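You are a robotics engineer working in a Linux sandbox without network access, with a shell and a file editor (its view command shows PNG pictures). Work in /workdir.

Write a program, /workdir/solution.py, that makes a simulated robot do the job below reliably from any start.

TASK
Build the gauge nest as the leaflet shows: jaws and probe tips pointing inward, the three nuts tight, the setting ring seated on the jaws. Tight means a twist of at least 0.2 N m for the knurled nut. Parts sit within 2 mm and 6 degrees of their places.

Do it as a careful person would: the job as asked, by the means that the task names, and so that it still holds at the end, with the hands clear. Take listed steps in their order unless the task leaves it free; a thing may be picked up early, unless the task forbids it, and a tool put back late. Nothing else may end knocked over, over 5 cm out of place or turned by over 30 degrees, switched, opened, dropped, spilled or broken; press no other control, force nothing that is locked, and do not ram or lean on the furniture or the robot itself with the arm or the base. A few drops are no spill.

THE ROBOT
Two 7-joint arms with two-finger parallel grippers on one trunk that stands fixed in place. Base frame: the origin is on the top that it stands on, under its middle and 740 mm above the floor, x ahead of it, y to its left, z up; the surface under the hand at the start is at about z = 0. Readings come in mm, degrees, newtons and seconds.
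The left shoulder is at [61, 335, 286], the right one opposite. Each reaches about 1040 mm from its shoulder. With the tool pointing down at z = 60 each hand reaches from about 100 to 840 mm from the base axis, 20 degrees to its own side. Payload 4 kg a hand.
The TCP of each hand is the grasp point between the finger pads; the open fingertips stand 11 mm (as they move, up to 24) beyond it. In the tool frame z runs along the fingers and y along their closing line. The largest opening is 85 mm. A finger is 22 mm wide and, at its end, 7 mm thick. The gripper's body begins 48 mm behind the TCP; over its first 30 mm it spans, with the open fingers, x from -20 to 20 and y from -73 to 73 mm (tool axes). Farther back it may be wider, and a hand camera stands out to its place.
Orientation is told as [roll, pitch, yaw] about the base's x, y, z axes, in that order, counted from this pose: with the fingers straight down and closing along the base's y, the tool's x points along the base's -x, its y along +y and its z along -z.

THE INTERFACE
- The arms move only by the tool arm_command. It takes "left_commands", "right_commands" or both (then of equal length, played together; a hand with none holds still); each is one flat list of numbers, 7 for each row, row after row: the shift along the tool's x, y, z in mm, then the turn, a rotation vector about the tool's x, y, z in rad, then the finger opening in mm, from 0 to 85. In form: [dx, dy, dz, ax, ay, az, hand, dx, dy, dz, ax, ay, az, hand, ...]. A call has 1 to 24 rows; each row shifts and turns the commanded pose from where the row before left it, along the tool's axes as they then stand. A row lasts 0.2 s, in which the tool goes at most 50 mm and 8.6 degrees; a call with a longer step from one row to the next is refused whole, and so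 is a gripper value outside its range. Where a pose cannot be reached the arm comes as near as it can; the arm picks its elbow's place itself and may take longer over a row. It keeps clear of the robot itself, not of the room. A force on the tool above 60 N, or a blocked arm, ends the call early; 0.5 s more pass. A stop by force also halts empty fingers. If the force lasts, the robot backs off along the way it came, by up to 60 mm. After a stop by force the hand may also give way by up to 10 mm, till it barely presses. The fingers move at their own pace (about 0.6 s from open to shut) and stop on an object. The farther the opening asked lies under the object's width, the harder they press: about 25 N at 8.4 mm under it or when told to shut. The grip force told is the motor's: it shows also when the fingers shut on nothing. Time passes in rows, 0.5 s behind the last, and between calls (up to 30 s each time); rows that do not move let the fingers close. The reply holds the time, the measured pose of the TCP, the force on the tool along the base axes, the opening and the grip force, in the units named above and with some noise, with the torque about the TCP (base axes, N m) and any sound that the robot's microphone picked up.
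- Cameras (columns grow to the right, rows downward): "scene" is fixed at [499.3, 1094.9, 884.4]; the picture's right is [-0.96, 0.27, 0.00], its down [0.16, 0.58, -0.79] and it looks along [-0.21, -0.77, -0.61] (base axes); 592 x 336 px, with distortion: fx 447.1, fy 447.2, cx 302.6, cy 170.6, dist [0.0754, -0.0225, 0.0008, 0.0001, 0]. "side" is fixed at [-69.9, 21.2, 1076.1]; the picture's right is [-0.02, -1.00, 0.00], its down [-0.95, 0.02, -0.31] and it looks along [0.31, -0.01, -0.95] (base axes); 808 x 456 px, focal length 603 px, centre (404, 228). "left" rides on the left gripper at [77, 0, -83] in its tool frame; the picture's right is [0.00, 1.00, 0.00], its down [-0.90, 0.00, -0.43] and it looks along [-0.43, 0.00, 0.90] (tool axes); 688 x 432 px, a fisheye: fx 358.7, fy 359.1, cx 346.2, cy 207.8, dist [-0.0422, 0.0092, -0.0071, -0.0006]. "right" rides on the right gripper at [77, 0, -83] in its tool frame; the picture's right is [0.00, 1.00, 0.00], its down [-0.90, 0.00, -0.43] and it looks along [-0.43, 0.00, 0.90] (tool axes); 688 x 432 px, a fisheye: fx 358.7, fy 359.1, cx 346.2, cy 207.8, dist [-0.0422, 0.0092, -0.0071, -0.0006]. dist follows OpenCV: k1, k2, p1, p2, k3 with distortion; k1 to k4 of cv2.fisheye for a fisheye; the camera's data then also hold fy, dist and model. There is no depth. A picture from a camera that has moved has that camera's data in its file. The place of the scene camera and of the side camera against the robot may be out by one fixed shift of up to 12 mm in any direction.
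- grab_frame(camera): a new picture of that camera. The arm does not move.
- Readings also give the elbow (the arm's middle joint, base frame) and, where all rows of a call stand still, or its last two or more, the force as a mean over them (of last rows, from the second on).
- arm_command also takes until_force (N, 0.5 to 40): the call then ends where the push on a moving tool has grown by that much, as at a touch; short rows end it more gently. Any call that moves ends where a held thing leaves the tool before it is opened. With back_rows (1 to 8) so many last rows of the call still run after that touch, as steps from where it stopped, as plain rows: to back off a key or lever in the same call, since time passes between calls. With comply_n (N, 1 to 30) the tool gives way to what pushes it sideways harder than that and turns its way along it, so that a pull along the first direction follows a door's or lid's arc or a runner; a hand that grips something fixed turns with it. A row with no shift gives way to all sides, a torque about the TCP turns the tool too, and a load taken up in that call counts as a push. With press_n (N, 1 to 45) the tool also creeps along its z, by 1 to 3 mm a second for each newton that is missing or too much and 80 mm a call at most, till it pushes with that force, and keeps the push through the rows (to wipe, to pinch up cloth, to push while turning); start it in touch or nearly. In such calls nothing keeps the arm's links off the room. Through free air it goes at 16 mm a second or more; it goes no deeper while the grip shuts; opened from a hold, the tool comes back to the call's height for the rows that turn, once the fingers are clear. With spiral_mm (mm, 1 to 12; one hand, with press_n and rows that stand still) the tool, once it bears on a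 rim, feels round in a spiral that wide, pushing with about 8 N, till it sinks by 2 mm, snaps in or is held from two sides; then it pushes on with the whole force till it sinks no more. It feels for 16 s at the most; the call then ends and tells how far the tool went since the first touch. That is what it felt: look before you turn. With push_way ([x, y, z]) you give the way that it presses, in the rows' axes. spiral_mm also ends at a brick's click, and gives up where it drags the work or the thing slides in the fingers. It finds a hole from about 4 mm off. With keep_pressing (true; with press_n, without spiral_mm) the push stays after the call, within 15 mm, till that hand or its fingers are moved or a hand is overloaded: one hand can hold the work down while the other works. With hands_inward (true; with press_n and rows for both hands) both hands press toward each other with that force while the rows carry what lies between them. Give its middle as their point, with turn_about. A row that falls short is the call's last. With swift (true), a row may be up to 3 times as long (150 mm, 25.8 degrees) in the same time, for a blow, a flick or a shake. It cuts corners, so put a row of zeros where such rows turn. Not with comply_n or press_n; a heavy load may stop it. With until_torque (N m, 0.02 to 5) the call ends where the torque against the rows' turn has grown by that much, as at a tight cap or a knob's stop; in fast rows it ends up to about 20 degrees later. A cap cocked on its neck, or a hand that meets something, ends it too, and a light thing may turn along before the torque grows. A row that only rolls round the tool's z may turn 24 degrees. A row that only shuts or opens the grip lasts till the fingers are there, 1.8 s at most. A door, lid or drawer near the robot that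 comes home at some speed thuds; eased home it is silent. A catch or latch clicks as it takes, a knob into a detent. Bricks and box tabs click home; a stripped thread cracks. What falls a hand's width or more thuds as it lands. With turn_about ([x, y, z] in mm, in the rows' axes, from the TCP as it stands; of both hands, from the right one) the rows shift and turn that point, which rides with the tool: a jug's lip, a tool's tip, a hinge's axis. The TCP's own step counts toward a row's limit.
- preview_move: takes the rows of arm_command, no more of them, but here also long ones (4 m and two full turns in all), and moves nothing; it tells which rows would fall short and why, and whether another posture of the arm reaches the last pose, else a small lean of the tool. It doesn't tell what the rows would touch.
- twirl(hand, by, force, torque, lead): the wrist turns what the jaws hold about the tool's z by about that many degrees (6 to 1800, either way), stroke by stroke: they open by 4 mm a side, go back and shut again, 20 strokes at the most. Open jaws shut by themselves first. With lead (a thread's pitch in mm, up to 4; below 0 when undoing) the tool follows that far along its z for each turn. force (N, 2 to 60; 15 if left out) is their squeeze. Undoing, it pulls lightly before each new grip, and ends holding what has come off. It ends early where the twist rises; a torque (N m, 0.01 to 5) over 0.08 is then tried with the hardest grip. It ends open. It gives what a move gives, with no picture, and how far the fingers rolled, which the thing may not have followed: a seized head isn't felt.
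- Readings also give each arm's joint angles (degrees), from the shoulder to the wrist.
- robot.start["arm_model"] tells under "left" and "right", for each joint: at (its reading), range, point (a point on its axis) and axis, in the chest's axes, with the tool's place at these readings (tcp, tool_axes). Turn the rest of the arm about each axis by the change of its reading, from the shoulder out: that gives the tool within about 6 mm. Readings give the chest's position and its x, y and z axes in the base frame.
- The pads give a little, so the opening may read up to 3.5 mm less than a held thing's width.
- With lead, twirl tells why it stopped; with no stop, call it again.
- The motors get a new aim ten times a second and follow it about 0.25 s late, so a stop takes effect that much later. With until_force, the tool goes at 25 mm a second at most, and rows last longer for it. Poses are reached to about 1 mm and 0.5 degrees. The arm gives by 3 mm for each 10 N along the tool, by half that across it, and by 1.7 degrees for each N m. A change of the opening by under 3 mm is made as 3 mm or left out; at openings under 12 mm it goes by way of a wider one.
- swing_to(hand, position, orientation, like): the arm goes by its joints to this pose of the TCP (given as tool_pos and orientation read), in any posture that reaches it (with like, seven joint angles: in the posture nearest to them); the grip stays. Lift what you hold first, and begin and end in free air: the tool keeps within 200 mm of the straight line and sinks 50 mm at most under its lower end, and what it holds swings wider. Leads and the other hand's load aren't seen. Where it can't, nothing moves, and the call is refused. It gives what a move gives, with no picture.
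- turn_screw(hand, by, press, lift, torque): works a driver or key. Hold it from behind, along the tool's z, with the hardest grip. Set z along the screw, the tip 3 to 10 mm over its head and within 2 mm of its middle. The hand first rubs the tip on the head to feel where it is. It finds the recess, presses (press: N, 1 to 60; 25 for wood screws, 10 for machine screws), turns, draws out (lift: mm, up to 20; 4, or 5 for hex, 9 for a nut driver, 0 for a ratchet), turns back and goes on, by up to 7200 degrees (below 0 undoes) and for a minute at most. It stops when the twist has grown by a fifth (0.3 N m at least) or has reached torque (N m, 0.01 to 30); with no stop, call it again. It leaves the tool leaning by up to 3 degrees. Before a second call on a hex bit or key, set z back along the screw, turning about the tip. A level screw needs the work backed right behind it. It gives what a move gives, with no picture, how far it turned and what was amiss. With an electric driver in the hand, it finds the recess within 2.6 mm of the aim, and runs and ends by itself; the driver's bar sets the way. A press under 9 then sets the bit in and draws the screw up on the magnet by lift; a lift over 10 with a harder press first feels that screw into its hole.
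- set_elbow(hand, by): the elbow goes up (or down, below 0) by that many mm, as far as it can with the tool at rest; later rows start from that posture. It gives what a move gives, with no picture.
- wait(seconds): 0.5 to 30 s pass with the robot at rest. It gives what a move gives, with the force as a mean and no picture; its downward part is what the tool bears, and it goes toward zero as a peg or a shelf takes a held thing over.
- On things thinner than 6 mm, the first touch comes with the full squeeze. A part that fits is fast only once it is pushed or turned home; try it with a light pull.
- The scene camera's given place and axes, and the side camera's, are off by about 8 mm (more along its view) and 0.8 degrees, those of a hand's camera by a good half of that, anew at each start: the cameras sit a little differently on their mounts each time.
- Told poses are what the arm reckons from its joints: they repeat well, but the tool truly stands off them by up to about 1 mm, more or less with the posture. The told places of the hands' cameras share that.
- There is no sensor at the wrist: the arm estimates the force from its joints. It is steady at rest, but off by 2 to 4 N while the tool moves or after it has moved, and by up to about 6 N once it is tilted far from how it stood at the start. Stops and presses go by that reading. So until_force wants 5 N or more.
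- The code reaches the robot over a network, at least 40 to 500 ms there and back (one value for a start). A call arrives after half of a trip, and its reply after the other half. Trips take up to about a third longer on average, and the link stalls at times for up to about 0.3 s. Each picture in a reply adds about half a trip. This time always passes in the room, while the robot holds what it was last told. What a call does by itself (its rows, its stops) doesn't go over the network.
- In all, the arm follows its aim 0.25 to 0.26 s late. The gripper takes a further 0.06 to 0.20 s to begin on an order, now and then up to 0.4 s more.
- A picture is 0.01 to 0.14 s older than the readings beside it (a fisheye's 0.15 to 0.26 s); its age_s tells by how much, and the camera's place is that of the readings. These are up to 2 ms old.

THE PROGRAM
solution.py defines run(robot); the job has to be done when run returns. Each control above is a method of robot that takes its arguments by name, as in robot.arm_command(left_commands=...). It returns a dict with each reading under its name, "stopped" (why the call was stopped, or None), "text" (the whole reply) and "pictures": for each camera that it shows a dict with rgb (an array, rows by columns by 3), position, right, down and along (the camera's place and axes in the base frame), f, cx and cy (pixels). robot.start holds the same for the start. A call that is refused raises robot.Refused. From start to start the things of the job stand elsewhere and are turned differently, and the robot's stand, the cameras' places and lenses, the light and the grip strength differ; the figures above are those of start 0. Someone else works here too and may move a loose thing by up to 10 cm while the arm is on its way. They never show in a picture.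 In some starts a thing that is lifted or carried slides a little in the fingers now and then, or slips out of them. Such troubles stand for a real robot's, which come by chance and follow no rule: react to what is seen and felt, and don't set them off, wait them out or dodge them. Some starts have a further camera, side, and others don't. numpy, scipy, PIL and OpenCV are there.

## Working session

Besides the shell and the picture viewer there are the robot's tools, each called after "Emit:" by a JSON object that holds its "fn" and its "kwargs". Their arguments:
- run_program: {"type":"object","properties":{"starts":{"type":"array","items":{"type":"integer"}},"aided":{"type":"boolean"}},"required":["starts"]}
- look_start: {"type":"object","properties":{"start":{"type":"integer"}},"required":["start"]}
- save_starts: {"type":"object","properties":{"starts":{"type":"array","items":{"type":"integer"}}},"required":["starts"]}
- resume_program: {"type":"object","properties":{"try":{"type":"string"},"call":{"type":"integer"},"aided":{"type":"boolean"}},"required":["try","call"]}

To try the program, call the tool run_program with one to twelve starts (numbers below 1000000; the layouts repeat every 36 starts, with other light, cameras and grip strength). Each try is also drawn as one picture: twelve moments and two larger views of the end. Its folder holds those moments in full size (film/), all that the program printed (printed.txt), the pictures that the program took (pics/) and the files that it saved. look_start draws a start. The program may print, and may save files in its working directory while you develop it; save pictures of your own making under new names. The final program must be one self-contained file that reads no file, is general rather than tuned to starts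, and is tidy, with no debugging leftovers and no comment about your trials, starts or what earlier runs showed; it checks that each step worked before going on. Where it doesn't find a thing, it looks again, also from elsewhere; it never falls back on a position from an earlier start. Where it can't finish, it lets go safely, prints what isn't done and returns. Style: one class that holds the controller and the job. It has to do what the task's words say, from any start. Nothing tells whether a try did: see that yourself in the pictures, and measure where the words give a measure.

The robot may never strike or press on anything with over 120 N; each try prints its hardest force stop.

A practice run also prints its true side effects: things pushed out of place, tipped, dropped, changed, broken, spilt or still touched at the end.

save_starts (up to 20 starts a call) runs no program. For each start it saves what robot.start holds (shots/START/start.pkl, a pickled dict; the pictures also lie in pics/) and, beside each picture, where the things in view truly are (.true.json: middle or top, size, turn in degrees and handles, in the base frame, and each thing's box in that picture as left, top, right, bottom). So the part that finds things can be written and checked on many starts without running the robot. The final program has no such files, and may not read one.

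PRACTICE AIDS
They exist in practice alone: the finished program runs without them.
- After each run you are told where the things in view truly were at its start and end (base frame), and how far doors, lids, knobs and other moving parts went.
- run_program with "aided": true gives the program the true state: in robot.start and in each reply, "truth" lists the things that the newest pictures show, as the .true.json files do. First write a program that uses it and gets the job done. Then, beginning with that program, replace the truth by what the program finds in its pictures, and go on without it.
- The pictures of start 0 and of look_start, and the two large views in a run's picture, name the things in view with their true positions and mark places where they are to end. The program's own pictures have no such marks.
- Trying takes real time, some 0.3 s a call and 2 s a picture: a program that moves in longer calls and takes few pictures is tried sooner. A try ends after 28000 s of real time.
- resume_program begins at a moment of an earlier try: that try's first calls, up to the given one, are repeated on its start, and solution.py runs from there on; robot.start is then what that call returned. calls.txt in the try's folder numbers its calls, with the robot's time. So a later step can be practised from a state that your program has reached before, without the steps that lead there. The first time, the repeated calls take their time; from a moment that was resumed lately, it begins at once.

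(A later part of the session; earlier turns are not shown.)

```bash
cd /workdir && cat src/g_motion.py
```

```text
# ---------------------------------------------------------------- the controller and the job

Setback = RuntimeError          # a step did not work; the job may try it again


class NestBuilder:
    def __init__(self, robot):
        self.robot, self.reading = robot, robot.start
        chest = np.array(robot.start['chest position'])
        self.aim = {hand: self.tool(hand) for hand in HANDS}
        self.opening = {hand: 85.0 for hand in HANDS}
        self.arms = {hand: make_arm(robot.start['arm_model'][hand], chest, self.aim[hand]) for hand in HANDS}
        self.shoulders = np.array([self.arms[hand].shoulder for hand in HANDS])
        self.pillars = [TRUNK_BAR, TRUNK_FOOT] + [
            solid_of(np.vstack([circle(top * [1, 1, k], Z, 52, np.arange(8) / 8)[0] for k in (0, 1.2)]))
            for top in self.shoulders]
        self.hand, self.parked = 'right', {hand: self.joints(hand) for hand in HANDS}
        self.mount, self.tint, self.calibrated, self.views = {}, {}, set(), []
        self.plate, self.parts, self.phantoms, self.held, self.lost_at = None, [], [], None, None
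        self.reviewed = False
        for hand in HANDS:
            view = make_view(robot.start['pictures'][hand])
            self.mount[hand], self.tint[hand] = inverse(self.aim[hand]) @ view.pose, bench_tint(view)
            self.views.append(self.study(hand, view))
        self.redraw_map()

    # ---- readings

    def tool(self, hand):
        pose = shift(*self.reading[hand + '_tool_pos'])
        pose[:3, :3] = Rotation.from_euler('xyz', self.reading[hand + '_orientation'], degrees=True).as_matrix()
        return pose @ DOWN

    def joints(self, hand):
        return np.array(self.reading[hand + '_joint angles'])

    def width(self, hand):
        return self.reading[hand + '_grip_width']

    def heed(self, reading):
        """Takes in a reply of the robot and gives the reason of a stop; notices when the held part is gone."""
        self.reading, hand, stopped = reading, self.hand, reading['stopped']
        if stopped:
            self.aim[hand] = self.tool(hand)
        if self.held and ('left the tool' in (stopped or '') or self.width(hand) < self.held.width - 6):
            kind, self.held, self.aim[hand] = self.held.kind, None, self.tool(hand)
            self.lost_at, self.reviewed = self.aim[hand][:3, 3] * [1, 1, 0], False
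            raise Setback(f'a {kind} slipped out of the fingers')
        return stopped

    # ---- moving the hand that is in use

    def send(self, steps, **options):
        rows = [float(number) for step in steps for number in (*step, self.opening[self.hand])]
        return self.heed(self.robot.arm_command(**{self.hand + '_commands': rows}, **options))

    def move(self, goal, step=20.0, twist=6.0, **options):
        """Moves the tool along a straight line; gives the reason if it was stopped on the way."""
        start = self.aim[self.hand]
        line, spin = goal[:3, 3] - start[:3, 3], rotation_between(start, goal)
        count = int(np.ceil(max(np.linalg.norm(line) / step, np.linalg.norm(spin) / twist, 1)))
        steps = [[*((start @ turn(spin, k / count))[:3, :3].T @ line / count), *np.radians(spin / count)]
                 for k in range(count)]
        for first in range(0, count, 24):
            if stopped := self.send(steps[first:first + 24], **options):
                return stopped
        self.aim[self.hand] = goal if distance(goal, self.tool(self.hand)) < 4 else self.tool(self.hand)
        return None

    def lift(self, height):
        self.move(shift(z=height) @ self.aim[self.hand])

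    def roll(self, degrees, **options):
        """Turns the tool about its own z; gives the reason if it was stopped on the way."""
        count = int(abs(degrees) / 23) + 1
        self.aim[self.hand] = self.aim[self.hand] @ turn(Z, degrees)
        return self.send([[0, 0, 0, 0, 0, np.radians(degrees / count)]] * count, **options)

    def grip(self, opening):
        self.opening[self.hand] = float(np.clip(opening, 0, 85))
        self.send([np.zeros(6)])

    def swing(self, joints, goal):
        hand, angles = self.hand, Rotation.from_matrix((goal @ DOWN)[:3, :3]).as_euler('xyz', degrees=True)
        try:
            reading = self.robot.swing_to(hand=hand, position=goal[:3, 3].tolist(), orientation=angles.tolist(),
                                          like=joints.tolist())
        except self.robot.Refused as refusal:
            raise Setback(f'the {hand} arm could not swing: {refusal}') from None
        if self.heed(reading) or distance(goal, self.tool(hand)) > 4:
            self.aim[hand] = self.tool(hand)
            raise Setback(f'the {hand} arm was stopped on its way: {reading["stopped"]}')
        self.aim[hand] = goal

    def travel(self, joints, goal):
        way = self.route(joints)
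        if way is None:
            raise Setback(f'no clear way for the {self.hand} arm')
        for via in way[:-1]:
            self.swing(via, tool_at(self.arms[self.hand], via)[0])
        self.swing(joints, goal)

    def parking(self, hand):
        """Clear postures out on the arm's own side, those that leave the other arm the most room first."""
        arm, side = self.arms[hand], 1 if hand == 'left' else -1
        joints = np.vstack([postures(arm, shift(*arm.shoulder[:2], 320) @ turn(Z, side * pan) @ shift(out) @ DOWN, (0, -15, 15))[0]
                            for pan in range(0, 81, 10) for out in (290, 360, 430)])
        joints = joints[self.clearance(hand, joints, False) > 22]
        return joints[np.argsort(-aloofness(arm, joints))]

    def park(self, hand):
        arm, self.hand = self.arms[hand], hand
        for joints in self.parking(hand)[:12]:
            if aloofness(arm, joints)[0] < aloofness(arm, self.joints(hand))[0] + 40:
                break
            if self.route(joints):
                self.travel(joints, tool_at(arm, joints)[0])
                break
        self.parked[hand] = self.joints(hand)

    def use(self, hand):
        """Takes the other arm out of the way and gets this one ready."""
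        self.park(HANDS[hand == 'left'])
        self.hand = hand
        if self.calibrated and hand not in self.calibrated and not self.calibrate():
            raise Setback(f'the {hand} camera does not make out the plate')

    # ---- planning motions

    def clearance(self, hand, joints, fingers=True):
        """For rows of joint angles: how far the arm stays from the room, the other arm and itself."""
        arm, other = self.arms[hand], HANDS[hand == 'left']
        load = FITS[self.held.kind].radius if fingers and self.held else 0
        centres, radii, count = body_balls(arm, joints, self.opening[hand] if fingers else None, load)
        gaps = np.minimum(off_relief(self.relief, centres), off_trunk(centres))
        stance = self.joints(other) if hand == self.hand else self.parked[other]
        others, sizes, _ = body_balls(self.arms[other], stance, self.opening[other])
        gaps = np.minimum(gaps, (np.linalg.norm(centres[:, :, None] - others[0], axis=-1) - sizes).min(-1) - 8)
        for owner, near in ((other, slice(None)), (hand, slice(count + 5))):
            top = self.arms[owner].shoulder
            gaps[:, near] = np.minimum(gaps[:, near], off_segment(centres[:, near], top * [1, 1, 0], top) - 58)
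        own = np.linalg.norm(centres[:, :count, None] - centres[:, None, -5:], axis=-1) - radii[-5:]
        gaps[:, :count] = np.minimum(gaps[:, :count], own.min(-1))
        return (gaps - radii).min(1)

    def posture(self, hand, goal, below=None, margin=12.0):
        """The handiest clear posture for a tool pose, from which the tool can go on to a pose below; or None."""
        arm = self.arms[hand]
        joints, swivels = postures(arm, goal)
        if not len(joints):
            return None
        gaps, room, onward = self.clearance(hand, joints, below is None), joint_room(arm, joints), joints
        if below is not None:
            onward, reached = settle(arm, joints, below, 6)
            gaps = np.where(reached, np.minimum(gaps, self.clearance(hand, onward, False)), 0)
            room = np.minimum(room, joint_room(arm, onward))
        costs = (np.abs(swivels) + np.maximum(45 - gaps, 0) + np.maximum(25 - room, 0)
                 + 0.1 * np.abs(joints - self.joints(hand)).sum(1) + np.where((gaps < margin) | (room < 3), np.inf, 0))
        best = costs.argmin()
        return Record(joints=joints[best], onward=onward[best], cost=costs[best]) if costs[best] < np.inf else None

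    def sweep_is_clear(self, a, b, margin):
        joints = a + np.linspace(0, 1, 3 + int(np.abs(b - a).max() / 2.5))[:, None] * (b - a)
        path = tool_at(self.arms[self.hand], joints)[:, :3, 3]
        if off_segment(path, path[0], path[-1] + 1e-3).max() > 150 or path[:, 2].min() < path[[0, -1], 2].min() - 30:
            return False
        gaps = self.clearance(self.hand, joints)
        return gaps.min() >= min(margin, gaps[0] - 2, gaps[-1] - 2)

    def route(self, goal, margin=22.0):
        """Postures that lead to the goal posture by clear swings, or None."""
        arm, start = self.arms[self.hand], self.joints(self.hand)
        if self.sweep_is_clear(start, goal, margin):
            return [goal]
        shares, lifts, pulls = box_corners(np.linspace(0, 1, 5), (0, 40, 100, 200, 320), (0, 0.3, -0.3)).T
        seeds = start + shares[:, None] * (goal - start)
        tools = tool_at(arm, seeds)
        tools[:, 2, 3] = np.interp(shares, (0, 1), tools[[0, -1], 2, 3]) + lifts
        tools[:, :2, 3] += pulls[:, None] * (arm.shoulder[:2] - tools[:, :2, 3])
        vias, reached = settle(arm, seeds, tools, 8)
        vias = vias[reached & (joint_room(arm, vias) > 3)]
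        nodes = np.vstack([start, vias[self.clearance(self.hand, vias) >= margin], goal])
        costs = 25 + np.linalg.norm((nodes[:, None] - nodes) * [1, 1, 1, 1, 0.5, 0.5, 0.2], axis=-1)
        queue, done = [(0.0, 0.0, (0,))], set()
        while queue:
            _, cost, way = heapq.heappop(queue)
            here = way[-1]
            if here in done or (here and not self.sweep_is_clear(nodes[way[-2]], nodes[here], margin)):
                continue
            if here == len(nodes) - 1:
                return list(nodes[list(way[1:])])
            done.add(here)
            for there in set(range(len(nodes))) - done:
                spent = cost + costs[here, there]
                heapq.heappush(queue, (spent + costs[there, -1] * (there < len(nodes) - 1), spent, way + (there,)))
        return None

    def roll_range(self, hand, joints):
        """How far the tool is free to roll back and forward from this posture, in degrees."""
        arm, ends = self.arms[hand], []
        for rolls in (-span(0, 264, 6), span(0, 264, 6)):
            tried = joints + np.outer(rolls * np.sign(arm.axes[6] @ arm.tool[:3, 2]), np.eye(7)[6])
            free = (self.clearance(hand, tried, False) > 12) & (np.abs(tried[:, 6]) < 158)
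            ends.append(rolls[max(np.argmin([*free, False]) - 1, 0)])
        return ends

    # ---- looking

    def study(self, hand, view):
        view.hand, view.tool = hand, self.tool(hand)
        view.pose = view.tool @ self.mount[hand]
        view.screens = moved_solids(view.tool, finger_screens(self.width(hand))) + self.pillars
        view.colours, view.free = colours_of(view, self.tint[hand]), open_pixels(view)
        return view

    def look(self):
        self.send([np.zeros(6)])
        return self.study(self.hand, make_view(self.robot.grab_frame(camera=self.hand)['pictures'][self.hand]))

    def screened(self, view, but=None):
        """The view with the parts on and near the plate among the things that hide."""
        near = [part for part in self.parts if part is not but and off_plate(self.plate, part.pose[:3, 3]) < 60]
        solids = [solid for part in near for solid in moved_solids(part.pose, SHAPES[part.kind].solids)]
        return Record(**{**vars(view), 'screens': view.screens + solids})

    def inspect(self, point, reach, unlike=(), aside=0.0):
        """Goes to look at a point, if it can from another side than the given views; None if it cannot go."""
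        options, mount = [], self.mount[self.hand]
        for yaw, pitch, share in itertools.product(range(0, 360, 30), (0, 17, -15), (1.0, 0.8)):
            tool = turn(Z, yaw) @ turn(Y, pitch) @ DOWN
            tool[:3, 3] = point - carry(tool @ mount, share * reach * unit(np.array([aside, -0.15, 1])))
            if hidden(point[None] + 5 * Z, (tool @ mount)[:3, 3], self.pillars)[0]:
                continue
            if found := self.posture(self.hand, tool, margin=25):
                alike = sum(max(0, 100 - angle_between(view.tool, tool)) for view in unlike)
                options.append((found.cost + 0.5 * abs(pitch) + 100 * (1 - share) + 2 * alike, found.joints, tool))
        for _, joints, tool in sorted(options, key=lambda option: option[0])[:5]:
            if self.route(joints):
                self.travel(joints, tool)
                view = self.look()
                self.chart([view])
                return view
        return None

    def calibrate(self):
        """Finds the camera's true place on the hand, and the first time the plate's pose, from three sides."""
        hand, views = self.hand, []
        for reach, aside in ((350, 0.4), (260, 0.0), (350, -0.4)):
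            views += filter(None, [self.inspect(self.plate[:3, 3], reach, views, aside)])
        if not any(angle_between(a.tool, b.tool) > 70 for a, b in itertools.combinations(views, 2)):
            return False
        sights = [self.screened(view) for view in views]

        def fit(shape, mount, pose, reaches):
            def unpack(x):
                return mount @ nudge(x[:6]), shift(*x[6:8]) @ pose @ turn(Z, x[8])

            def scene(x):
                camera, place = unpack(x)
                for view in sights:
                    view.pose = view.tool @ camera
                return [(view, shape, place) for view in sights]
            x, support = fit_edges(scene, (5, 5, 10, 0.8, 0.8, 0.8, 15, 15, 3), reaches)
            scene(x)
            return *unpack(x), support

        mount, plate, _ = fit(PLATE_RIM, self.mount[hand], self.plate, (22, 16, 12, 8, 5, 3))
        if not self.calibrated:
            plate = max((plate @ turn(Z, yaw) for yaw in np.arange(0, 360, 1.5)),
                        key=lambda pose: sum(edge_support(view, PLATE, pose) for view in sights[:2]))
        mount, plate, support = fit(PLATE, mount, plate, (5, 4, 3, 2, 2))
        if support > 0.6:
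            self.mount[hand], self.plate = mount, self.plate if self.calibrated else plate
            self.calibrated.add(hand)
            self.views += views
            self.redraw_map()
        return support > 0.6

    def sight_plate(self, view):
        """The plate's pose as this close view shows it, which takes out the arm's own error here."""
        view = self.screened(view)
        x, support = fit_edges(lambda x: [(view, PLATE, self.plate @ nudge(x))], (1, 1, 0.4, 0.15, 0.15, 0.4), (4, 3, 2, 2))
        return self.plate @ nudge(x) if support > 0.4 else self.plate

    # ---- the map

    def chart(self, views):
        for view in views:
            seen, bare = seen_on_map(view)
            self.seen |= seen
            self.bare |= bare
        self.update_relief()

    def redraw_map(self):
        """Draws the map anew from the kept views, with the cameras as they are known now."""
        self.seen, self.bare = np.zeros(MAP_SIZE, bool), np.zeros(MAP_SIZE, bool)
        for view in self.views:
            view.pose = view.tool @ self.mount[view.hand]
        self.chart(self.views)

    def update_relief(self):
        plate = heights_of([] if self.plate is None else [(PLATE, self.plate)])
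        clear = np.any([self.bare, cv2.dilate(plate, square(24)) > 0, *map(shade_of, self.parts)], axis=0)
        self.fixtures = np.maximum(plate, unknown_heights(clear, bench_extent(self.bare, self.shoulders)))
        self.relief = self.relief_without(None)

    def relief_without(self, but):
        parts = [(SHAPES[part.kind], part.pose) for part in self.parts if part is not but]
        return relief_of(np.maximum(self.fixtures, heights_of(parts)))
```

```bash
cd /workdir && cat src/h_stock.py src/f_grasp.py
```

```text
    # ---- keeping track of the parts

    def loose(self, kind=None):
        return [part for part in self.parts if part.seat is None and kind in (None, part.kind)]

    def free_seats(self, kind):
        taken = [part.seat for part in self.parts if part.kind == kind]
        return [seat for seat in range(KINDS[kind].count) if seat not in taken]

    def missing(self, score=0.0):
        """The kinds of which not all parts are known with this score."""
        return [kind for kind in KINDS
                if sum(part.kind == kind and part.score >= score for part in self.parts) < KINDS[kind].count]

    def forget(self, part):
        self.parts = [other for other in self.parts if other is not part]

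    def rivals(self, find, others):
        """Those of the others that show at the same place as a find, in its view."""
        def spot(part):
            return project(find.view, middle_of(part.kind, part.pose))
        reach = 11 * find.view.focal[0] / distance(find.view.pose, find.pose)
        return [other for other in others if other.kind == find.kind and np.linalg.norm(spot(other) - spot(find)) < reach]

    def enter(self, find):
        """Lists a find unless a better one is listed in its place; of each kind only the best are kept."""
        rivals = self.rivals(find, self.parts)
        if find.score < DOUBTFUL or (find.score < SURE and self.rivals(find, self.phantoms)):
            return
        if any(rival.seat is not None or rival.score > find.score for rival in rivals):
            return
        for rival in rivals:
            self.forget(rival)
        self.parts.append(find)
        if len(self.loose(find.kind)) > len(self.free_seats(find.kind)):
            self.forget(min(self.loose(find.kind), key=lambda part: part.score))

    def finds_in(self, view, kinds, fallen):
        region = cv2.morphologyEx(self.bare.astype(np.uint8), cv2.MORPH_CLOSE, square(100)) > 0
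        region |= off_plate(self.plate, MAP_POINTS) < 0
        return [find for kind in kinds for find in parts_in(view, kind, self.plate, region, fallen)]

    def take_stock(self, view, kinds, fallen=False):
        for find in self.finds_in(view, kinds, fallen):
            self.enter(find)
        self.update_relief()

    def refine(self, part, view):
        """Locates a part anew with one more view, and notes it if the part lies on a free seat."""
        kind, both = part.kind, [part.view, view]
        pose, score = fit_part([view], kind, part.pose, self.plate, reaches=(8, 5, 3, 2, 2))
        if part.view is not None and (score < 1 or off_plate(self.plate, pose[:3, 3]) < 45):
            propped, merit = fit_propped(both, kind, part.pose, self.plate)
            differs = distance(pose, propped) > 3.5 or pose[2, :3] @ propped[2, :3] < 0.99
            if differs and merit > max(fit_part(both, kind, part.pose, self.plate)[1] + 0.05, DOUBTFUL):
                pose, score = propped, merit
        if score >= DOUBTFUL:
            part.pose, part.view = pose, view
            for seat in self.free_seats(kind):
                off = inverse(self.plate @ seats_of(kind)[seat]) @ pose
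                if distance(off, np.eye(4)) < 2.5 and off[2, 2] > 0.99 and (kind != 'probe' or off[0, 0] > 0.99):
                    part.seat = seat
        part.score = score

    def survey(self, fallen=False):
        """Looks over the bench, from the plate outward, until all parts and their surroundings have been seen."""
        points, tried = MAP_POINTS[::10, ::10], np.zeros(MAP_SIZE, bool)[::10, ::10]
        within = np.linalg.norm(points[..., :2] - self.arms[self.hand].shoulder[:2], axis=-1) < 830
        within &= ~np.any([off_solid(points + 5 * Z, pillar) < 10 for pillar in self.pillars], axis=0)
        for _ in range(20):
            near_bench = cv2.dilate(self.bare.astype(np.uint8), square(100))[::10, ::10] > 0
            wanted = within & near_bench & (points[..., 0] > 0) & ~self.seen[::10, ::10] & ~tried
            if not self.missing(SURE):
                wanted &= np.any([np.linalg.norm(points - part.pose[:3, 3], axis=-1) < 170 for part in self.parts], 0)
            crowd = cv2.GaussianBlur(wanted.astype(np.float32), (0, 0), 5) * wanted
            if crowd.max() < 0.06:
                return
            if self.calibrated:
                crowd *= (crowd >= 0.06) / (150 + np.linalg.norm(points - self.plate[:3, 3] + 200 * Y, axis=-1)) ** 2
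            point = points[np.unravel_index(crowd.argmax(), crowd.shape)]
            tried |= np.linalg.norm(points - point, axis=-1) < 70
            views = list(filter(None, [self.inspect(point, 430)]))
            if not self.calibrated:
                self.views += views
                views = self.views if self.locate_plate() else []
            for view in views:
                if view.hand in self.calibrated:
                    self.take_stock(view, self.missing(SURE) if fallen else KINDS, fallen)

    def locate_plate(self):
        middle = find_plate(self.seen, self.bare)
        self.plate = None if middle is None else shift(*middle)
        self.update_relief()
        return middle is not None and self.calibrate()

    def search(self):
        """Looks for missing parts: from several sides where one was lost, then all over the bench with each hand."""
        kinds, views = self.missing(), []
        for reach in () if self.lost_at is None else (300, 300, 400, 400):
            views += filter(None, [self.inspect(self.lost_at, reach, views)])
            for view, other in itertools.permutations(views[-2:], 2):
                for find in self.finds_in(view, kinds, True):
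                    if find.score > 0.3 and not self.rivals(find, self.parts):
                        self.refine(find, other)
                        self.enter(find)
            self.update_relief()
            if not self.missing(SURE):
                return
        for hand in (self.hand, HANDS[self.hand == 'left']):
            if self.missing():
                self.use(hand)
                self.seen[:] = False
                self.survey(fallen=True)
        if self.missing():
            raise Setback('not found: a ' + ', a '.join(self.missing()))

    def sits(self, part, views):
        """Whether the views show a fitted part where it was put."""
        views, shape = [self.screened(view, part) for view in views], SHAPES[part.kind]
        if max(seen_edges(view, shape, part.pose).share for view in views) < 0.35:
            return True
        x, support = fit_edges(lambda x: [(view, shape, part.pose @ nudge(x)) for view in views],
                               (2, 2, 2, 3, 3, 3), (4, 3, 2, 2))
        return support > 0.65 * KINDS[part.kind].fair and np.linalg.norm(x[:3]) < 3.5 and np.linalg.norm(x[3:]) < 6

    def review(self):
        """Checks all fitted parts from two sides; one that is not in its place counts as lost there."""
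        views = []
        for _ in range(2):
            views += filter(None, [self.inspect(self.plate[:3, 3], 290, views)])
        self.reviewed = True
        for part in self.parts:
            if views and part.seat is not None and not part.tight and not self.sits(part, views):
                self.give_up_on(part, f'a {part.kind} has left its seat')

    def give_up_on(self, part, reason):
        self.forget(part)
        self.lost_at = part.pose[:3, 3] * [1, 1, 0]
        raise Setback(reason)


# ---------------------------------------------------------------- grasps

def span(first, last, gap=3.0):
    return np.arange(first, last + 0.1, gap)


def pinch(axis, width, enough, cost, *patches):
    """A way to pinch a part: the closing axis and the points that the pads may bear on, of which enough are wanted."""
    return Record(axis=axis, width=width, enough=enough, cost=cost, points=np.vstack([box_corners(*p) for p in patches]))


PINCHES = {
    'jaw': [pinch(Y, 22, 16, 0, (span(-21, 21), [0], span(3, 12)), ([6, 9], [0], span(15, 21))),
            pinch(X, 49, 14, 8, ([0], span(-9, 9), span(3, 12)))],
    'nut': [pinch(Y, 26, 7, 0, ([0], [0], span(4, 13, 1)))],
    'cradle': [pinch(Y, 24, 12, 0, (span(-21, 21), [0], span(3, 9)), ([-20, -17, 17, 20], [0], span(12, 33))),
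               pinch(X, 46, 16, 8, ([0], span(-9, 9), span(3, 21)))],
    'probe': [pinch(Y, 14, 10, 0, (span(-12, 12, 1.5), [0], [0])), pinch(X, 69, 1, 25, ([-1.2], [0], [0]))],
    'ring': [pinch(Y, 80, 6, 0, ([0], [0], span(2, 24, 2)))]}

# How each kind is held for fitting: the level of the fingertips on it, the places along it with the hand's turn,
# its like turns about z where it lies and on its seat, how far over its seat it is free, and its radius.
FITS = {
    'jaw': Record(tips=2.5, holds=list(itertools.product((-2, 6, -10), (0, 180))), spins=[0], turns=[0], free=23, radius=28),
    'nut': Record(tips=5.5, holds=[(0, 0)], spins=range(0, 360, 15), turns=[0, 180], free=9, radius=15),
    'cradle': Record(tips=2.5, holds=[(0, 0)], spins=[0, 180], turns=[0, 180], free=9, radius=30),
    'probe': Record(tips=-5, holds=[(0, 0), (0, 180)], spins=[0], turns=[0], free=16, radius=36),
    'ring': Record(tips=13, holds=[(0, 0)], spins=range(0, 360, 15), turns=range(0, 360, 60), free=16, radius=44)}
HOVER, SQUEEZE = 70.0, 12.0
NUT_START, TIGHT = 5.8, 0.27          # how far over its seat a nut meets the thread; the twist to reach, N m


def cheapest(plans):
    return min(plans, key=lambda plan: plan.cost, default=None)


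def hover_over(tool, share=1.0):
    """Where the hand waits before a grasp: back along the fingers and higher."""
    return shift(z=0.35 * share * HOVER) @ tool @ shift(z=-0.65 * share * HOVER)


def fitting_hold(kind, along=0.0, yaw=0.0):
    """The tool's pose in the frame of a part that is held for fitting."""
    return shift(along, 0, FITS[kind].tips + tip_reach(PINCHES[kind][0].width)) @ turn(Z, yaw) @ DOWN


def finger_points(width, opening):
    """Points on the fingers, over their way from the opening to the part's width, in tool axes."""
    return np.array([(x, side * y, tip_reach(width) - back)
                     for back, thick, half in ((0, 7, 11), (12, 11, 11), (24, 15, 11), (38, 30, 20))
                     for x in np.linspace(-half, half, 5) for side in (-1, 1)
                     for y in np.linspace(width / 2 + 1, opening / 2 + thick, 3)])


def finger_costs(relief, tools, width):
    """For tool poses: the opening to come down with, and a cost for tight room that is infinite if there is none."""
    openings, costs, near = np.minimum(width + np.array([14.0, 7.0]), 85), [], relief[..., :6]
    for extra, opening in zip((0, 12), openings):
        points = finger_points(width, opening) @ tools[:, :3, :3].transpose(0, 2, 1) + tools[:, None, :3, 3]
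        room = np.minimum(off_relief(near, points + 5 * Z).min(1), 7)
        costs.append(np.where(off_relief(near, points).min(1) > 0.9, extra + 5 * (7 - room), np.inf))
    return openings[np.argmin(costs, 0)], np.min(costs, 0)


def fitting_grasps(kind, pose, relief):
    """The grasps in which a part that lies at this pose can be fitted."""
    width, grasps = PINCHES[kind][0].width, []
    for spin, (rank, (along, yaw)) in itertools.product(FITS[kind].spins, enumerate(FITS[kind].holds)):
        alike, hold = pose @ turn(Z, spin), fitting_hold(kind, along, yaw)
        (opening,), (cost,) = finger_costs(relief, (alike @ hold)[None], width)
        if pose[2, 2] > 0.85 and cost < np.inf:
            grasps.append(Record(pose=alike, hold=hold, width=width, opening=opening, cost=cost + 2 * abs(along),
                                 rest=shift(z=-lowest(kind, np.eye(4))), drop=0.0, rank=rank))
    return grasps


def turns_from_upright(pose):
    return int(pose[2, 2] < 0.7) + int(pose[2, 2] < -0.7)


def pinch_holds(kind, pose, way, closing, tilt):
    """Tool poses in the part's frame that pinch it well at this closing direction and tilt, and their costs."""
    up = pose[2, :3]
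    down = unit(closing * (closing @ up) - up)
    across, ahead = np.cross(closing, down), turn(closing, tilt)[:3, :3] @ down
    axes = np.column_stack([np.cross(closing, ahead), closing, ahead])
    corners, middle = np.vstack(SHAPES[kind].corners), way.points.mean(0)
    overhang = 11 * abs(axes[:, 0] @ up) + (way.width / 2 + 14) * abs(closing @ up)
    slides, levels = np.array(list(itertools.product(span(-21, 21), (2.5, 5, 8, 11, 14.5, 18, 22, 27, 33)))).T
    depths = ((corners @ up).min() + levels + overhang - middle @ up) / (down @ up)
    tips = middle + slides[:, None] * across + depths[:, None] * down
    on_pad, body = (way.points - tips[:, None]) @ axes, (corners - tips[:, None]) @ axes
    covered = (np.abs(on_pad[..., 0]) < 9) & (on_pad[..., 2] < -2) & (on_pad[..., 2] > -34)
    count = covered.sum(1)
    good = (count >= 0.55 * way.enough) & ~((np.abs(body[..., 0]) < 22) & (body[..., 2] < -40)).any(1)
    lever = (covered @ ((way.points - middle) @ across)) / np.maximum(count, 1)
    costs = way.cost + 0.4 * abs(tilt) + np.abs(lever) + 0.2 * np.abs(slides) + 40 * (1 - np.minimum(count / way.enough, 1))
    holds = np.tile(np.eye(4), (len(tips), 1, 1))
    holds[:, :3, :3], holds[:, :3, 3] = axes, tips - tip_reach(way.width) * ahead
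    return holds[good], costs[good]


def moving_grasps(kind, pose, relief):
    """The grasps in which a part can be moved or turned toward upright, the best first.

    Each tells how the part is to rest then, and how far it has to be held over the bench for the fingers' sake.
    """
    grasps = []
    for spin, way, sign, tilt in itertools.product(FITS[kind].spins, PINCHES[kind], (1, -1), (0, -15, 15, -28, 28, -38, 38, -52, 52)):
        alike = pose @ turn(Z, spin)
        if abs(alike[2, :3] @ way.axis) > 0.45:
            continue
        holds, costs = pinch_holds(kind, alike, way, sign * way.axis, tilt)
        if not len(holds):
            continue
        openings, room = finger_costs(relief, alike @ holds, way.width)
        for rest in KINDS[kind].rests:
            lean = np.degrees(np.arccos(np.clip(-(rest @ holds[0])[2, 2], -1, 1)))
            if lean > 56 or abs(rest[2, :3] @ way.axis) > 0.1 or turns_from_upright(rest) > turns_from_upright(pose):
                continue
            tips = (rest @ holds)[:, 2] @ np.array([[-11, 11], [0, 0], [tip_reach(way.width)] * 2, [1, 1]])
            drops = np.maximum(2 + lowest(kind, rest) - tips.min(1), 0)
            totals = costs + room + 3 * drops + 0.3 * lean + np.where(drops < 7, 300 * turns_from_upright(rest), np.inf)
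            best = totals.argmin()
            if totals[best] < np.inf:
                grasps.append(Record(pose=alike, hold=holds[best], width=way.width, opening=openings[best],
                                     cost=totals[best], rest=shift(z=-lowest(kind, rest)) @ rest, drop=drops[best]))
    return sorted(grasps, key=lambda grasp: grasp.cost)
```

```bash
cd /workdir && cat src/f_find.py src/e_room.py
```

```text
# ---------------------------------------------------------------- colours

def chroma_of(view):
    """For each pixel: how green and how blue it is, whatever its brightness."""
    light = np.log(cv2.GaussianBlur(view.image, (0, 0), 0.8) + 4)
    return light @ np.array([[-0.7, 1.0, -0.3], [-1.0, 0.0, 1.0]], np.float32).T


def bench_tint(view):
    """The bench's chroma in this camera: that of the greenest large surface in a wide view."""
    chroma = chroma_of(view)[(view.image.mean(2) > 25) & ~view.clipped]
    counts, greens, blues = np.histogram2d(*chroma.T, bins=120, range=((-0.3, 0.3), (-0.8, 0.8)))
    counts = cv2.GaussianBlur(counts, (0, 0), 1.5)
    peaks = np.argwhere((counts == cv2.dilate(counts, np.ones((7, 7)))) & (counts > 0.08 * counts.max()))
    green, blue = peaks[peaks[:, 0].argmax()]
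    return np.array([greens[green:green + 2].mean(), blues[blue:blue + 2].mean()], np.float32)


def colours_of(view, tint):
    """For each pixel, from 0 to 1: how much it looks like the bench and like each of the parts' colours."""
    green, blue = cv2.split(chroma_of(view) - tint)
    bench = ramp(green, -0.055, -0.03) * ramp(green, 0.09, 0.06) * ramp(np.abs(blue), 0.16, 0.1)
    return {'bench': bench * ramp(view.image.mean(2), 8, 16) * ~view.clipped,
            'brass': ramp(blue, -0.35, -0.7) * ramp(green, -0.6, -0.4) * ramp(green, 0.3, 0.15),
            'blue': ramp(blue, 0.25, 0.6),
            'green': ramp(green, 0.08, 0.2) * ramp(blue, 0.15, 0.0),
            'grey': ramp(green, -0.03, -0.055) * ramp(np.abs(blue + 0.04), 0.3, 0.2)}


def open_pixels(view):
    """Which pixels the gripper and the robot's own body leave free."""
    height, width = view.clipped.shape
    px = np.dstack(np.meshgrid(np.arange(1.5, width, 4), np.arange(1.5, height, 4)))
    points = on_level(view, px, 0.0).reshape(-1, 3)
    free = in_picture(view, px, 1) & ~hidden(points, view.pose[:3, 3], view.screens).reshape(px.shape[:2])
    return cv2.resize(free.astype(np.float32), (width, height), interpolation=cv2.INTER_LINEAR)


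def seen_on_map(view):
    """Which cells of the map the view shows well, and which it shows to be bare bench."""
    px, rays = project(view, MAP_POINTS), view.pose[:3, 3] - MAP_POINTS
    ranges = np.linalg.norm(rays, axis=-1)
    shown = in_picture(view, px) & (sample(view.free, px) > 0.9) & (rays[..., 2] > 0.55 * ranges)
    bench = cv2.morphologyEx(view.colours['bench'], cv2.MORPH_OPEN, np.ones((5, 5)))
    return shown & (ranges < 580) & (rays[..., 2] > 0.68 * ranges), shown & (sample(bench, px) > 0.5)


def round_kernel(inner, outer, cell):
    reach = int(outer / cell)
    radius = cell * np.hypot(*np.mgrid[-reach:reach + 1, -reach:reach + 1])
    inside = (radius >= inner) & (radius <= outer)
    return (inside / inside.sum()).astype(np.float32)


def find_plate(seen, bare):
    """The middle of the large disc with bare bench around it, or None."""
    disc = cv2.filter2D((seen & ~bare).astype(np.float32), -1, round_kernel(0, PLATE_RADIUS - 6, CELL))
    rim = cv2.filter2D(bare.astype(np.float32), -1, round_kernel(PLATE_RADIUS + 4, PLATE_RADIUS + 30, CELL))
    best = np.unravel_index((disc + rim).argmax(), MAP_SIZE)
    return MAP_POINTS[best] if disc[best] > 0.8 and rim[best] > 0.55 else None


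# ---------------------------------------------------------------- finding parts

# For each kind: its colour, the place on it that this colour marks, the radii between which the colour
# shows and those between which it does not, its axis if it is round, and the ways it can lie.
KINDS = {
    'jaw': Record(count=3, fair=0.75, colour='grey', mark=(0, 0, 9), inner=(0, 11), outer=(33, 43), axis=None,
                  rests=[np.eye(4), turn(X, 90), turn(X, -90), turn(Y, -18) @ turn(X, 180), turn(Y, 90), turn(Y, -90)]),
    'nut': Record(count=3, fair=0.7, colour='brass', mark=(0, 0, 7), inner=(0, 11), outer=(21, 29), axis=Z,
                  rests=[np.eye(4), turn(Y, 180), turn(Y, 90)]),
    'cradle': Record(count=3, fair=0.72, colour='blue', mark=(0, 0, 14), inner=(0, 14), outer=(42, 52), axis=None,
                     rests=[np.eye(4), turn(X, 90), turn(X, 180), turn(Y, 90)]),
    'probe': Record(count=3, fair=0.42, colour='green', mark=(-31, 0, 0), inner=(0, 4), outer=(11, 16), axis=X,
                    rests=[np.eye(4)]),
    'ring': Record(count=1, fair=0.55, colour='grey', mark=(0, 0, 13), inner=(31, 41), outer=(54, 64), axis=Z,
                   rests=[np.eye(4)])}


SURE, DOUBTFUL = 0.8, 0.6          # scores


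def new_part(kind, pose, score=1.0, view=None):
    """A part: where it is, how well and in which view it was seen, its seat, and the grasps that were tried on it."""
    return Record(kind=kind, pose=pose, score=score, view=view, seat=None, tight=False, misses=[])


def corners_of(kind, pose):
    return carry(pose, np.vstack(SHAPES[kind].corners))


def lowest(kind, pose):
    return corners_of(kind, pose)[:, 2].min()


def middle_of(kind, pose):
    corners = np.vstack(SHAPES[kind].corners)
    return carry(pose, (corners.min(0) + corners.max(0)) / 2)


def off_plate(plate, points):
    """Distance from the plate's rim; below zero on the plate."""
    return np.linalg.norm(points[..., :2] - plate[:2, 3], axis=-1) - PLATE_RADIUS


def levelled(kind, pose):
    """The same place of a round part that lies on its side, told with its y level."""
    axis = KINDS[kind].axis
    if axis is None or abs(pose[2, :3] @ axis) > 0.8:
        return pose
    return min((pose @ turn(axis, roll) for roll in range(360)), key=lambda p: 9 * abs(p[2, 1]) - p[2, 2])


def shade_of(part):
    """The cells that a part covers or hides in the view where it was found."""
    corners, shade = corners_of(part.kind, part.pose), np.zeros(MAP_SIZE, np.uint8)
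    if part.view is not None:
        eye = part.view.pose[:3, 3]
        corners = np.vstack([corners, eye + (corners - eye) * eye[2] / (eye[2] - corners[:, 2:])])
    fill(shade, corners, 1)
    return cv2.dilate(shade, square(14)) > 0


def marks_in(view, kind, plate, region):
    """Pixels where a patch of this kind's colour and size stands out, the clearest first."""
    near = np.abs(MAP_POINTS[..., :2] - view.pose[:2, 3]).max(-1) < 1.3 * view.pose[2, 3]
    window = np.ix_(near.any(1), near.any(0))
    points, traits = MAP_POINTS[window], KINDS[kind]
    px = project(view, points)
    shown = in_picture(view, px) * sample(view.free, px)
    colour = sample(view.colours[traits.colour], px)
    if traits.colour == 'grey':
        light = np.clip(40 * np.log(sample(view.image, px).mean(-1) + 4), 0, 255).astype(np.uint8)
        unlike = ramp(np.abs(light - cv2.medianBlur(light, 35).astype(np.float32)), 4, 14)
        colour *= np.where(off_plate(plate, on_level(view, px, PLATE_TOP)) < 2, unlike, 1)

    def mean_between(radii):
        kernel = round_kernel(*radii, CELL)
        return cv2.filter2D(colour * shown, -1, kernel) / np.maximum(cv2.filter2D(shown, -1, kernel), 0.6)
    contrast = cv2.GaussianBlur(mean_between(traits.inner) - mean_between(traits.outer), (0, 0), 1.0)
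    peaks = (contrast == cv2.dilate(contrast, square(30))) & (contrast > 0.3) & (shown > 0.9) & region[window]
    return px[peaks][np.argsort(-contrast[peaks])]


def edge_maps(view):
    """For eight directions: how near each pixel lies to an image edge across that direction."""
    if not hasattr(view, 'edges'):
        gx, gy = (cv2.Sobel(view.image, -1, *order, scale=0.125) for order in ((1, 0), (0, 1)))
        gain = 80 / (12 + cv2.blur(view.image.mean(2), (5, 5)))
        slopes = [gain * np.linalg.norm(gx * float(np.cos(a)) + gy * float(np.sin(a)), axis=2)
                  for a in np.arange(8) * np.pi / 8]
        slack = np.ones((max(int(2.2 * view.focal[0] / view.pose[2, 3]) | 1, 1),) * 2)
        view.edges = np.array([cv2.blur(cv2.dilate(ramp(slopes[k] - 0.7 * slopes[k - 4], 1.5, 9), slack), (3, 3))
                               for k in range(8)], np.float16)
    return view.edges


def inner_points(shape):
    return np.vstack([c.mean(0) + 0.6 * (c[::max(len(c) // 8, 1)] - c.mean(0)) for c in shape.corners])


def guesses_at(view, kind, px, level, rests):
    """Poses of a part that lies at this level with its mark near this pixel, each with a rough score."""
    shape, traits, maps, found = SHAPES[kind], KINDS[kind], edge_maps(view), []
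    limit = np.array(maps.shape[:0:-1]) - 1
    scale = view.focal[0] / np.linalg.norm(on_level(view, px, level) - view.pose[:3, 3])
    steps = np.unique(np.round(np.linspace(-1, 1, 21) * scale * (4 if kind == 'probe' else 13)).astype(int))
    slides, inner = np.array(list(itertools.product(steps, steps))), inner_points(shape)
    for rest in rests:
        upright = traits.axis is not None and abs(carry(rest, traits.axis)[2]) > 0.9
        for yaw in [0] if upright else range(0, 360, 6 if kind == 'probe' else 10):
            pose = shift(z=level - lowest(kind, rest)) @ turn(Z, yaw) @ rest
            mark = carry(pose, traits.mark)
            edges = seen_edges(view, shape, shift(*on_level(view, px, mark[2]) - mark) @ pose)
            if edges.share < 0.5:
                continue
            bins = np.round(np.arctan2(*edges.normals.T[::-1]) * 8 / np.pi).astype(int) % 8
            at = np.clip(np.round(edges.px).astype(int)[:, None] + slides, 0, limit)
            scores = maps[bins[:, None], at[..., 1], at[..., 0]].mean(0, np.float32)
            body = project(view, carry(pose, inner) + on_level(view, px, mark[2]) - mark)
            scores *= 1 - sample(view.colours['bench'], body[:, None] + slides).mean(0)
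            found.append((scores.max(), shift(*on_level(view, px + slides[scores.argmax()], mark[2]) - mark) @ pose))
    return sorted(found, key=lambda guess: -guess[0])


def silhouette(view, shape, pose):
    mask = np.zeros(view.clipped.shape, np.uint8)
    for corners in shape.corners:
        px = np.clip(project(view, carry(pose, corners)), -2000, 2000)
        cv2.fillConvexPoly(mask, cv2.convexHull(np.round(16 * px).astype(np.int32)), 1, shift=4)
    return mask


def outline_score(view, kind, pose, plate):
    """How well a part's colour fills its silhouette, with the bench or the plate all around it."""
    body = silhouette(view, SHAPES[kind], pose)
    band = np.ones((2 * max(round(2.5 * view.focal[0] / distance(view.pose, pose)), 2) + 1,) * 2)
    near = cv2.dilate(body, band)
    around = (cv2.dilate(near, band) > near) & (view.free > 0.5)
    inside = (cv2.erode(body, np.ones((3, 3))) > 0) & (view.free > 0.5)
    if not inside.any() or not around.any():
        return 0.0
    colour = 1 - view.colours['bench'] if kind == 'probe' else view.colours[KINDS[kind].colour]
    ground = np.maximum(view.colours['bench'], silhouette(view, PLATE_RIM, plate))
    return float(ramp(np.maximum(colour, view.clipped)[inside].mean(), 0.4, 0.85) * ramp(ground[around].mean(), 0.45, 0.8))


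def fit_part(views, kind, pose, plate, flat=True, reaches=(4, 3, 2, 2)):
    """Refines a part's pose, on its level or in all ways; gives it with a score, which is 1 for a fair match."""
    middle, shape = middle_of(kind, pose), SHAPES[kind]

    def placed(x):
        six = [x[0], x[1], 0, 0, 0, x[2]] if flat else x
        return shift(*middle) @ nudge(six) @ shift(*-middle) @ pose
    spread = (4, 4, 8) if flat else (4, 4, 4, 10, 10, 10)
    x, support = fit_edges(lambda x: [(view, shape, placed(x)) for view in views], spread, reaches)
    outline = np.mean([outline_score(view, kind, placed(x), plate) for view in views])
    shown = max(seen_edges(view, shape, placed(x)).share for view in views)
    return placed(x), float(support * outline * ramp(shown, 0.3, 0.9)) / KINDS[kind].fair


def fit_propped(views, kind, pose, plate):
    """The best pose and score for a part that may lean on something or lie on top of it."""
    middle = middle_of(kind, pose)
    ray = views[0].pose[:3, 3] - middle
    starts = [shift(*middle + rise * ray / ray[2]) @ turn(axis, 1) @ shift(*-middle) @ pose
              for rise in (0, 7, 15, 25) for axis in (0 * X, 18 * X, -18 * X, 18 * Y, -18 * Y)]
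    fits = [fit_part(views, kind, start, plate, False, (7, 5, 3, 2, 2)) for start in starts]
    pose, score = max(fits, key=lambda fit: fit[1] * (lowest(kind, fit[0]) > -3))
    return levelled(kind, shift(z=max(-lowest(kind, pose), 0)) @ pose), score


def parts_in(view, kind, plate, region, fallen=False):
    """What looks like parts of this kind in a region of the map."""
    found, rests = [], KINDS[kind].rests[:None if fallen else 1]
    for px in marks_in(view, kind, plate, region)[:10]:
        off = off_plate(plate, on_level(view, px, PLATE_TOP))
        levels = [0.0] * int(off > -15) + [PLATE_TOP] * int(off < 15)
        fits = [fit_part([view], kind, pose, plate) for level in levels
                for score, pose in guesses_at(view, kind, px, level, rests)[:6 if fallen else 3]
                if score > 0.25 and outline_score(view, kind, pose, plate) > 0]
        if fits:
            pose, score = max(fits, key=lambda fit: fit[1])
            found.append(new_part(kind, pose, score, view))
    return found


# ---------------------------------------------------------------- the bench, as a map of heights

CELL, MAP_CORNER, MAP_SIZE = 2.0, np.array([-120.0, -1400.0]), (480, 1200)
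SPREADS = np.array([0, 1, 2, 3, 4, 5, 6, 8, 10, 12, 14, 17, 20, 23, 26, 30, 34, 38, 43, 50])
MAP_POINTS = np.dstack([np.indices(MAP_SIZE).transpose(1, 2, 0) * CELL + MAP_CORNER, np.zeros(MAP_SIZE)])


def cells_of(points):
    cells = np.clip(np.round((points[..., :2] - MAP_CORNER) / CELL).astype(int), 0, np.array(MAP_SIZE) - 1)
    return cells[..., 0], cells[..., 1]


def fill(chart, corners, value):
    outline = cv2.convexHull(np.round(16 * (corners[:, 1::-1] - MAP_CORNER[::-1]) / CELL).astype(np.int32))
    cv2.fillConvexPoly(chart, outline, value, shift=4)


def heights_of(things):
    """The map of heights for pairs of a shape and its pose."""
    heights = np.zeros(MAP_SIZE, np.int16)
    solids = [carry(pose, corners) for shape, pose in things for corners in shape.corners]
    for corners in sorted(solids, key=lambda corners: corners[:, 2].max()):
        fill(heights, corners, int(np.ceil(corners[:, 2].max())))
    return heights


def square(side):
    return np.ones((int(side / CELL) | 1,) * 2, np.uint8)


def bench_extent(bare, shoulders):
    """The least and greatest x and y to which the bench is known to reach; walls may stand right behind."""
    solid = cv2.morphologyEx(bare.astype(np.uint8), cv2.MORPH_OPEN, square(30))
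    known = np.vstack([MAP_POINTS[solid > 0], shoulders - 110, shoulders + 110, (640, 0, 0)])
    return known[:, :2].min(0), known[:, :2].max(0)


def unknown_heights(clear, extent):
    """Safe heights for all that is not known to be clear: small things are low, large ones lean back."""
    x, y, taken = MAP_POINTS[..., 0], MAP_POINTS[..., 1], (~clear).astype(np.uint8)
    taken = cv2.morphologyEx(taken, cv2.MORPH_OPEN, square(8))
    low = np.minimum(24 + 1.5 * CELL * cv2.distanceTransform(taken, cv2.DIST_L2, 3), 75)
    large = cv2.dilate(cv2.morphologyEx(taken, cv2.MORPH_OPEN, square(130)), square(30)) & taken
    foot = np.maximum.accumulate(np.where(large, 130, np.maximum(x, 130)), axis=0)
    heights = taken * np.where(large & (x > 130), np.minimum(8 + 2.1 * (x - foot), 280), low)
    return np.where((y < extent[0][1]) | (y > extent[1][1]) | (x > extent[1][0]), 2000, heights).astype(np.int16)


def relief_of(heights):
    """For each cell, the greatest height within each of the SPREADS."""
    kernels = [cv2.getStructuringElement(kind, (3, 3)) for kind in (cv2.MORPH_CROSS, cv2.MORPH_RECT)]
    layers = []
    for spread in range(SPREADS[-1] + 1):
        if spread in SPREADS:
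            layers.append(heights)
        heights = cv2.dilate(heights, kernels[spread % 2])
    return cv2.merge(layers)


def off_relief(relief, points):
    """Distance of points from all that stands on the bench, and from the bench itself."""
    aside = np.r_[0, SPREADS[:relief.shape[-1]] + 0.5] * CELL
    above = np.maximum(points[..., 2:] - relief[cells_of(points)], 0)
    return np.minimum(np.hypot(aside[:-1], above).min(-1), aside[-1])
```

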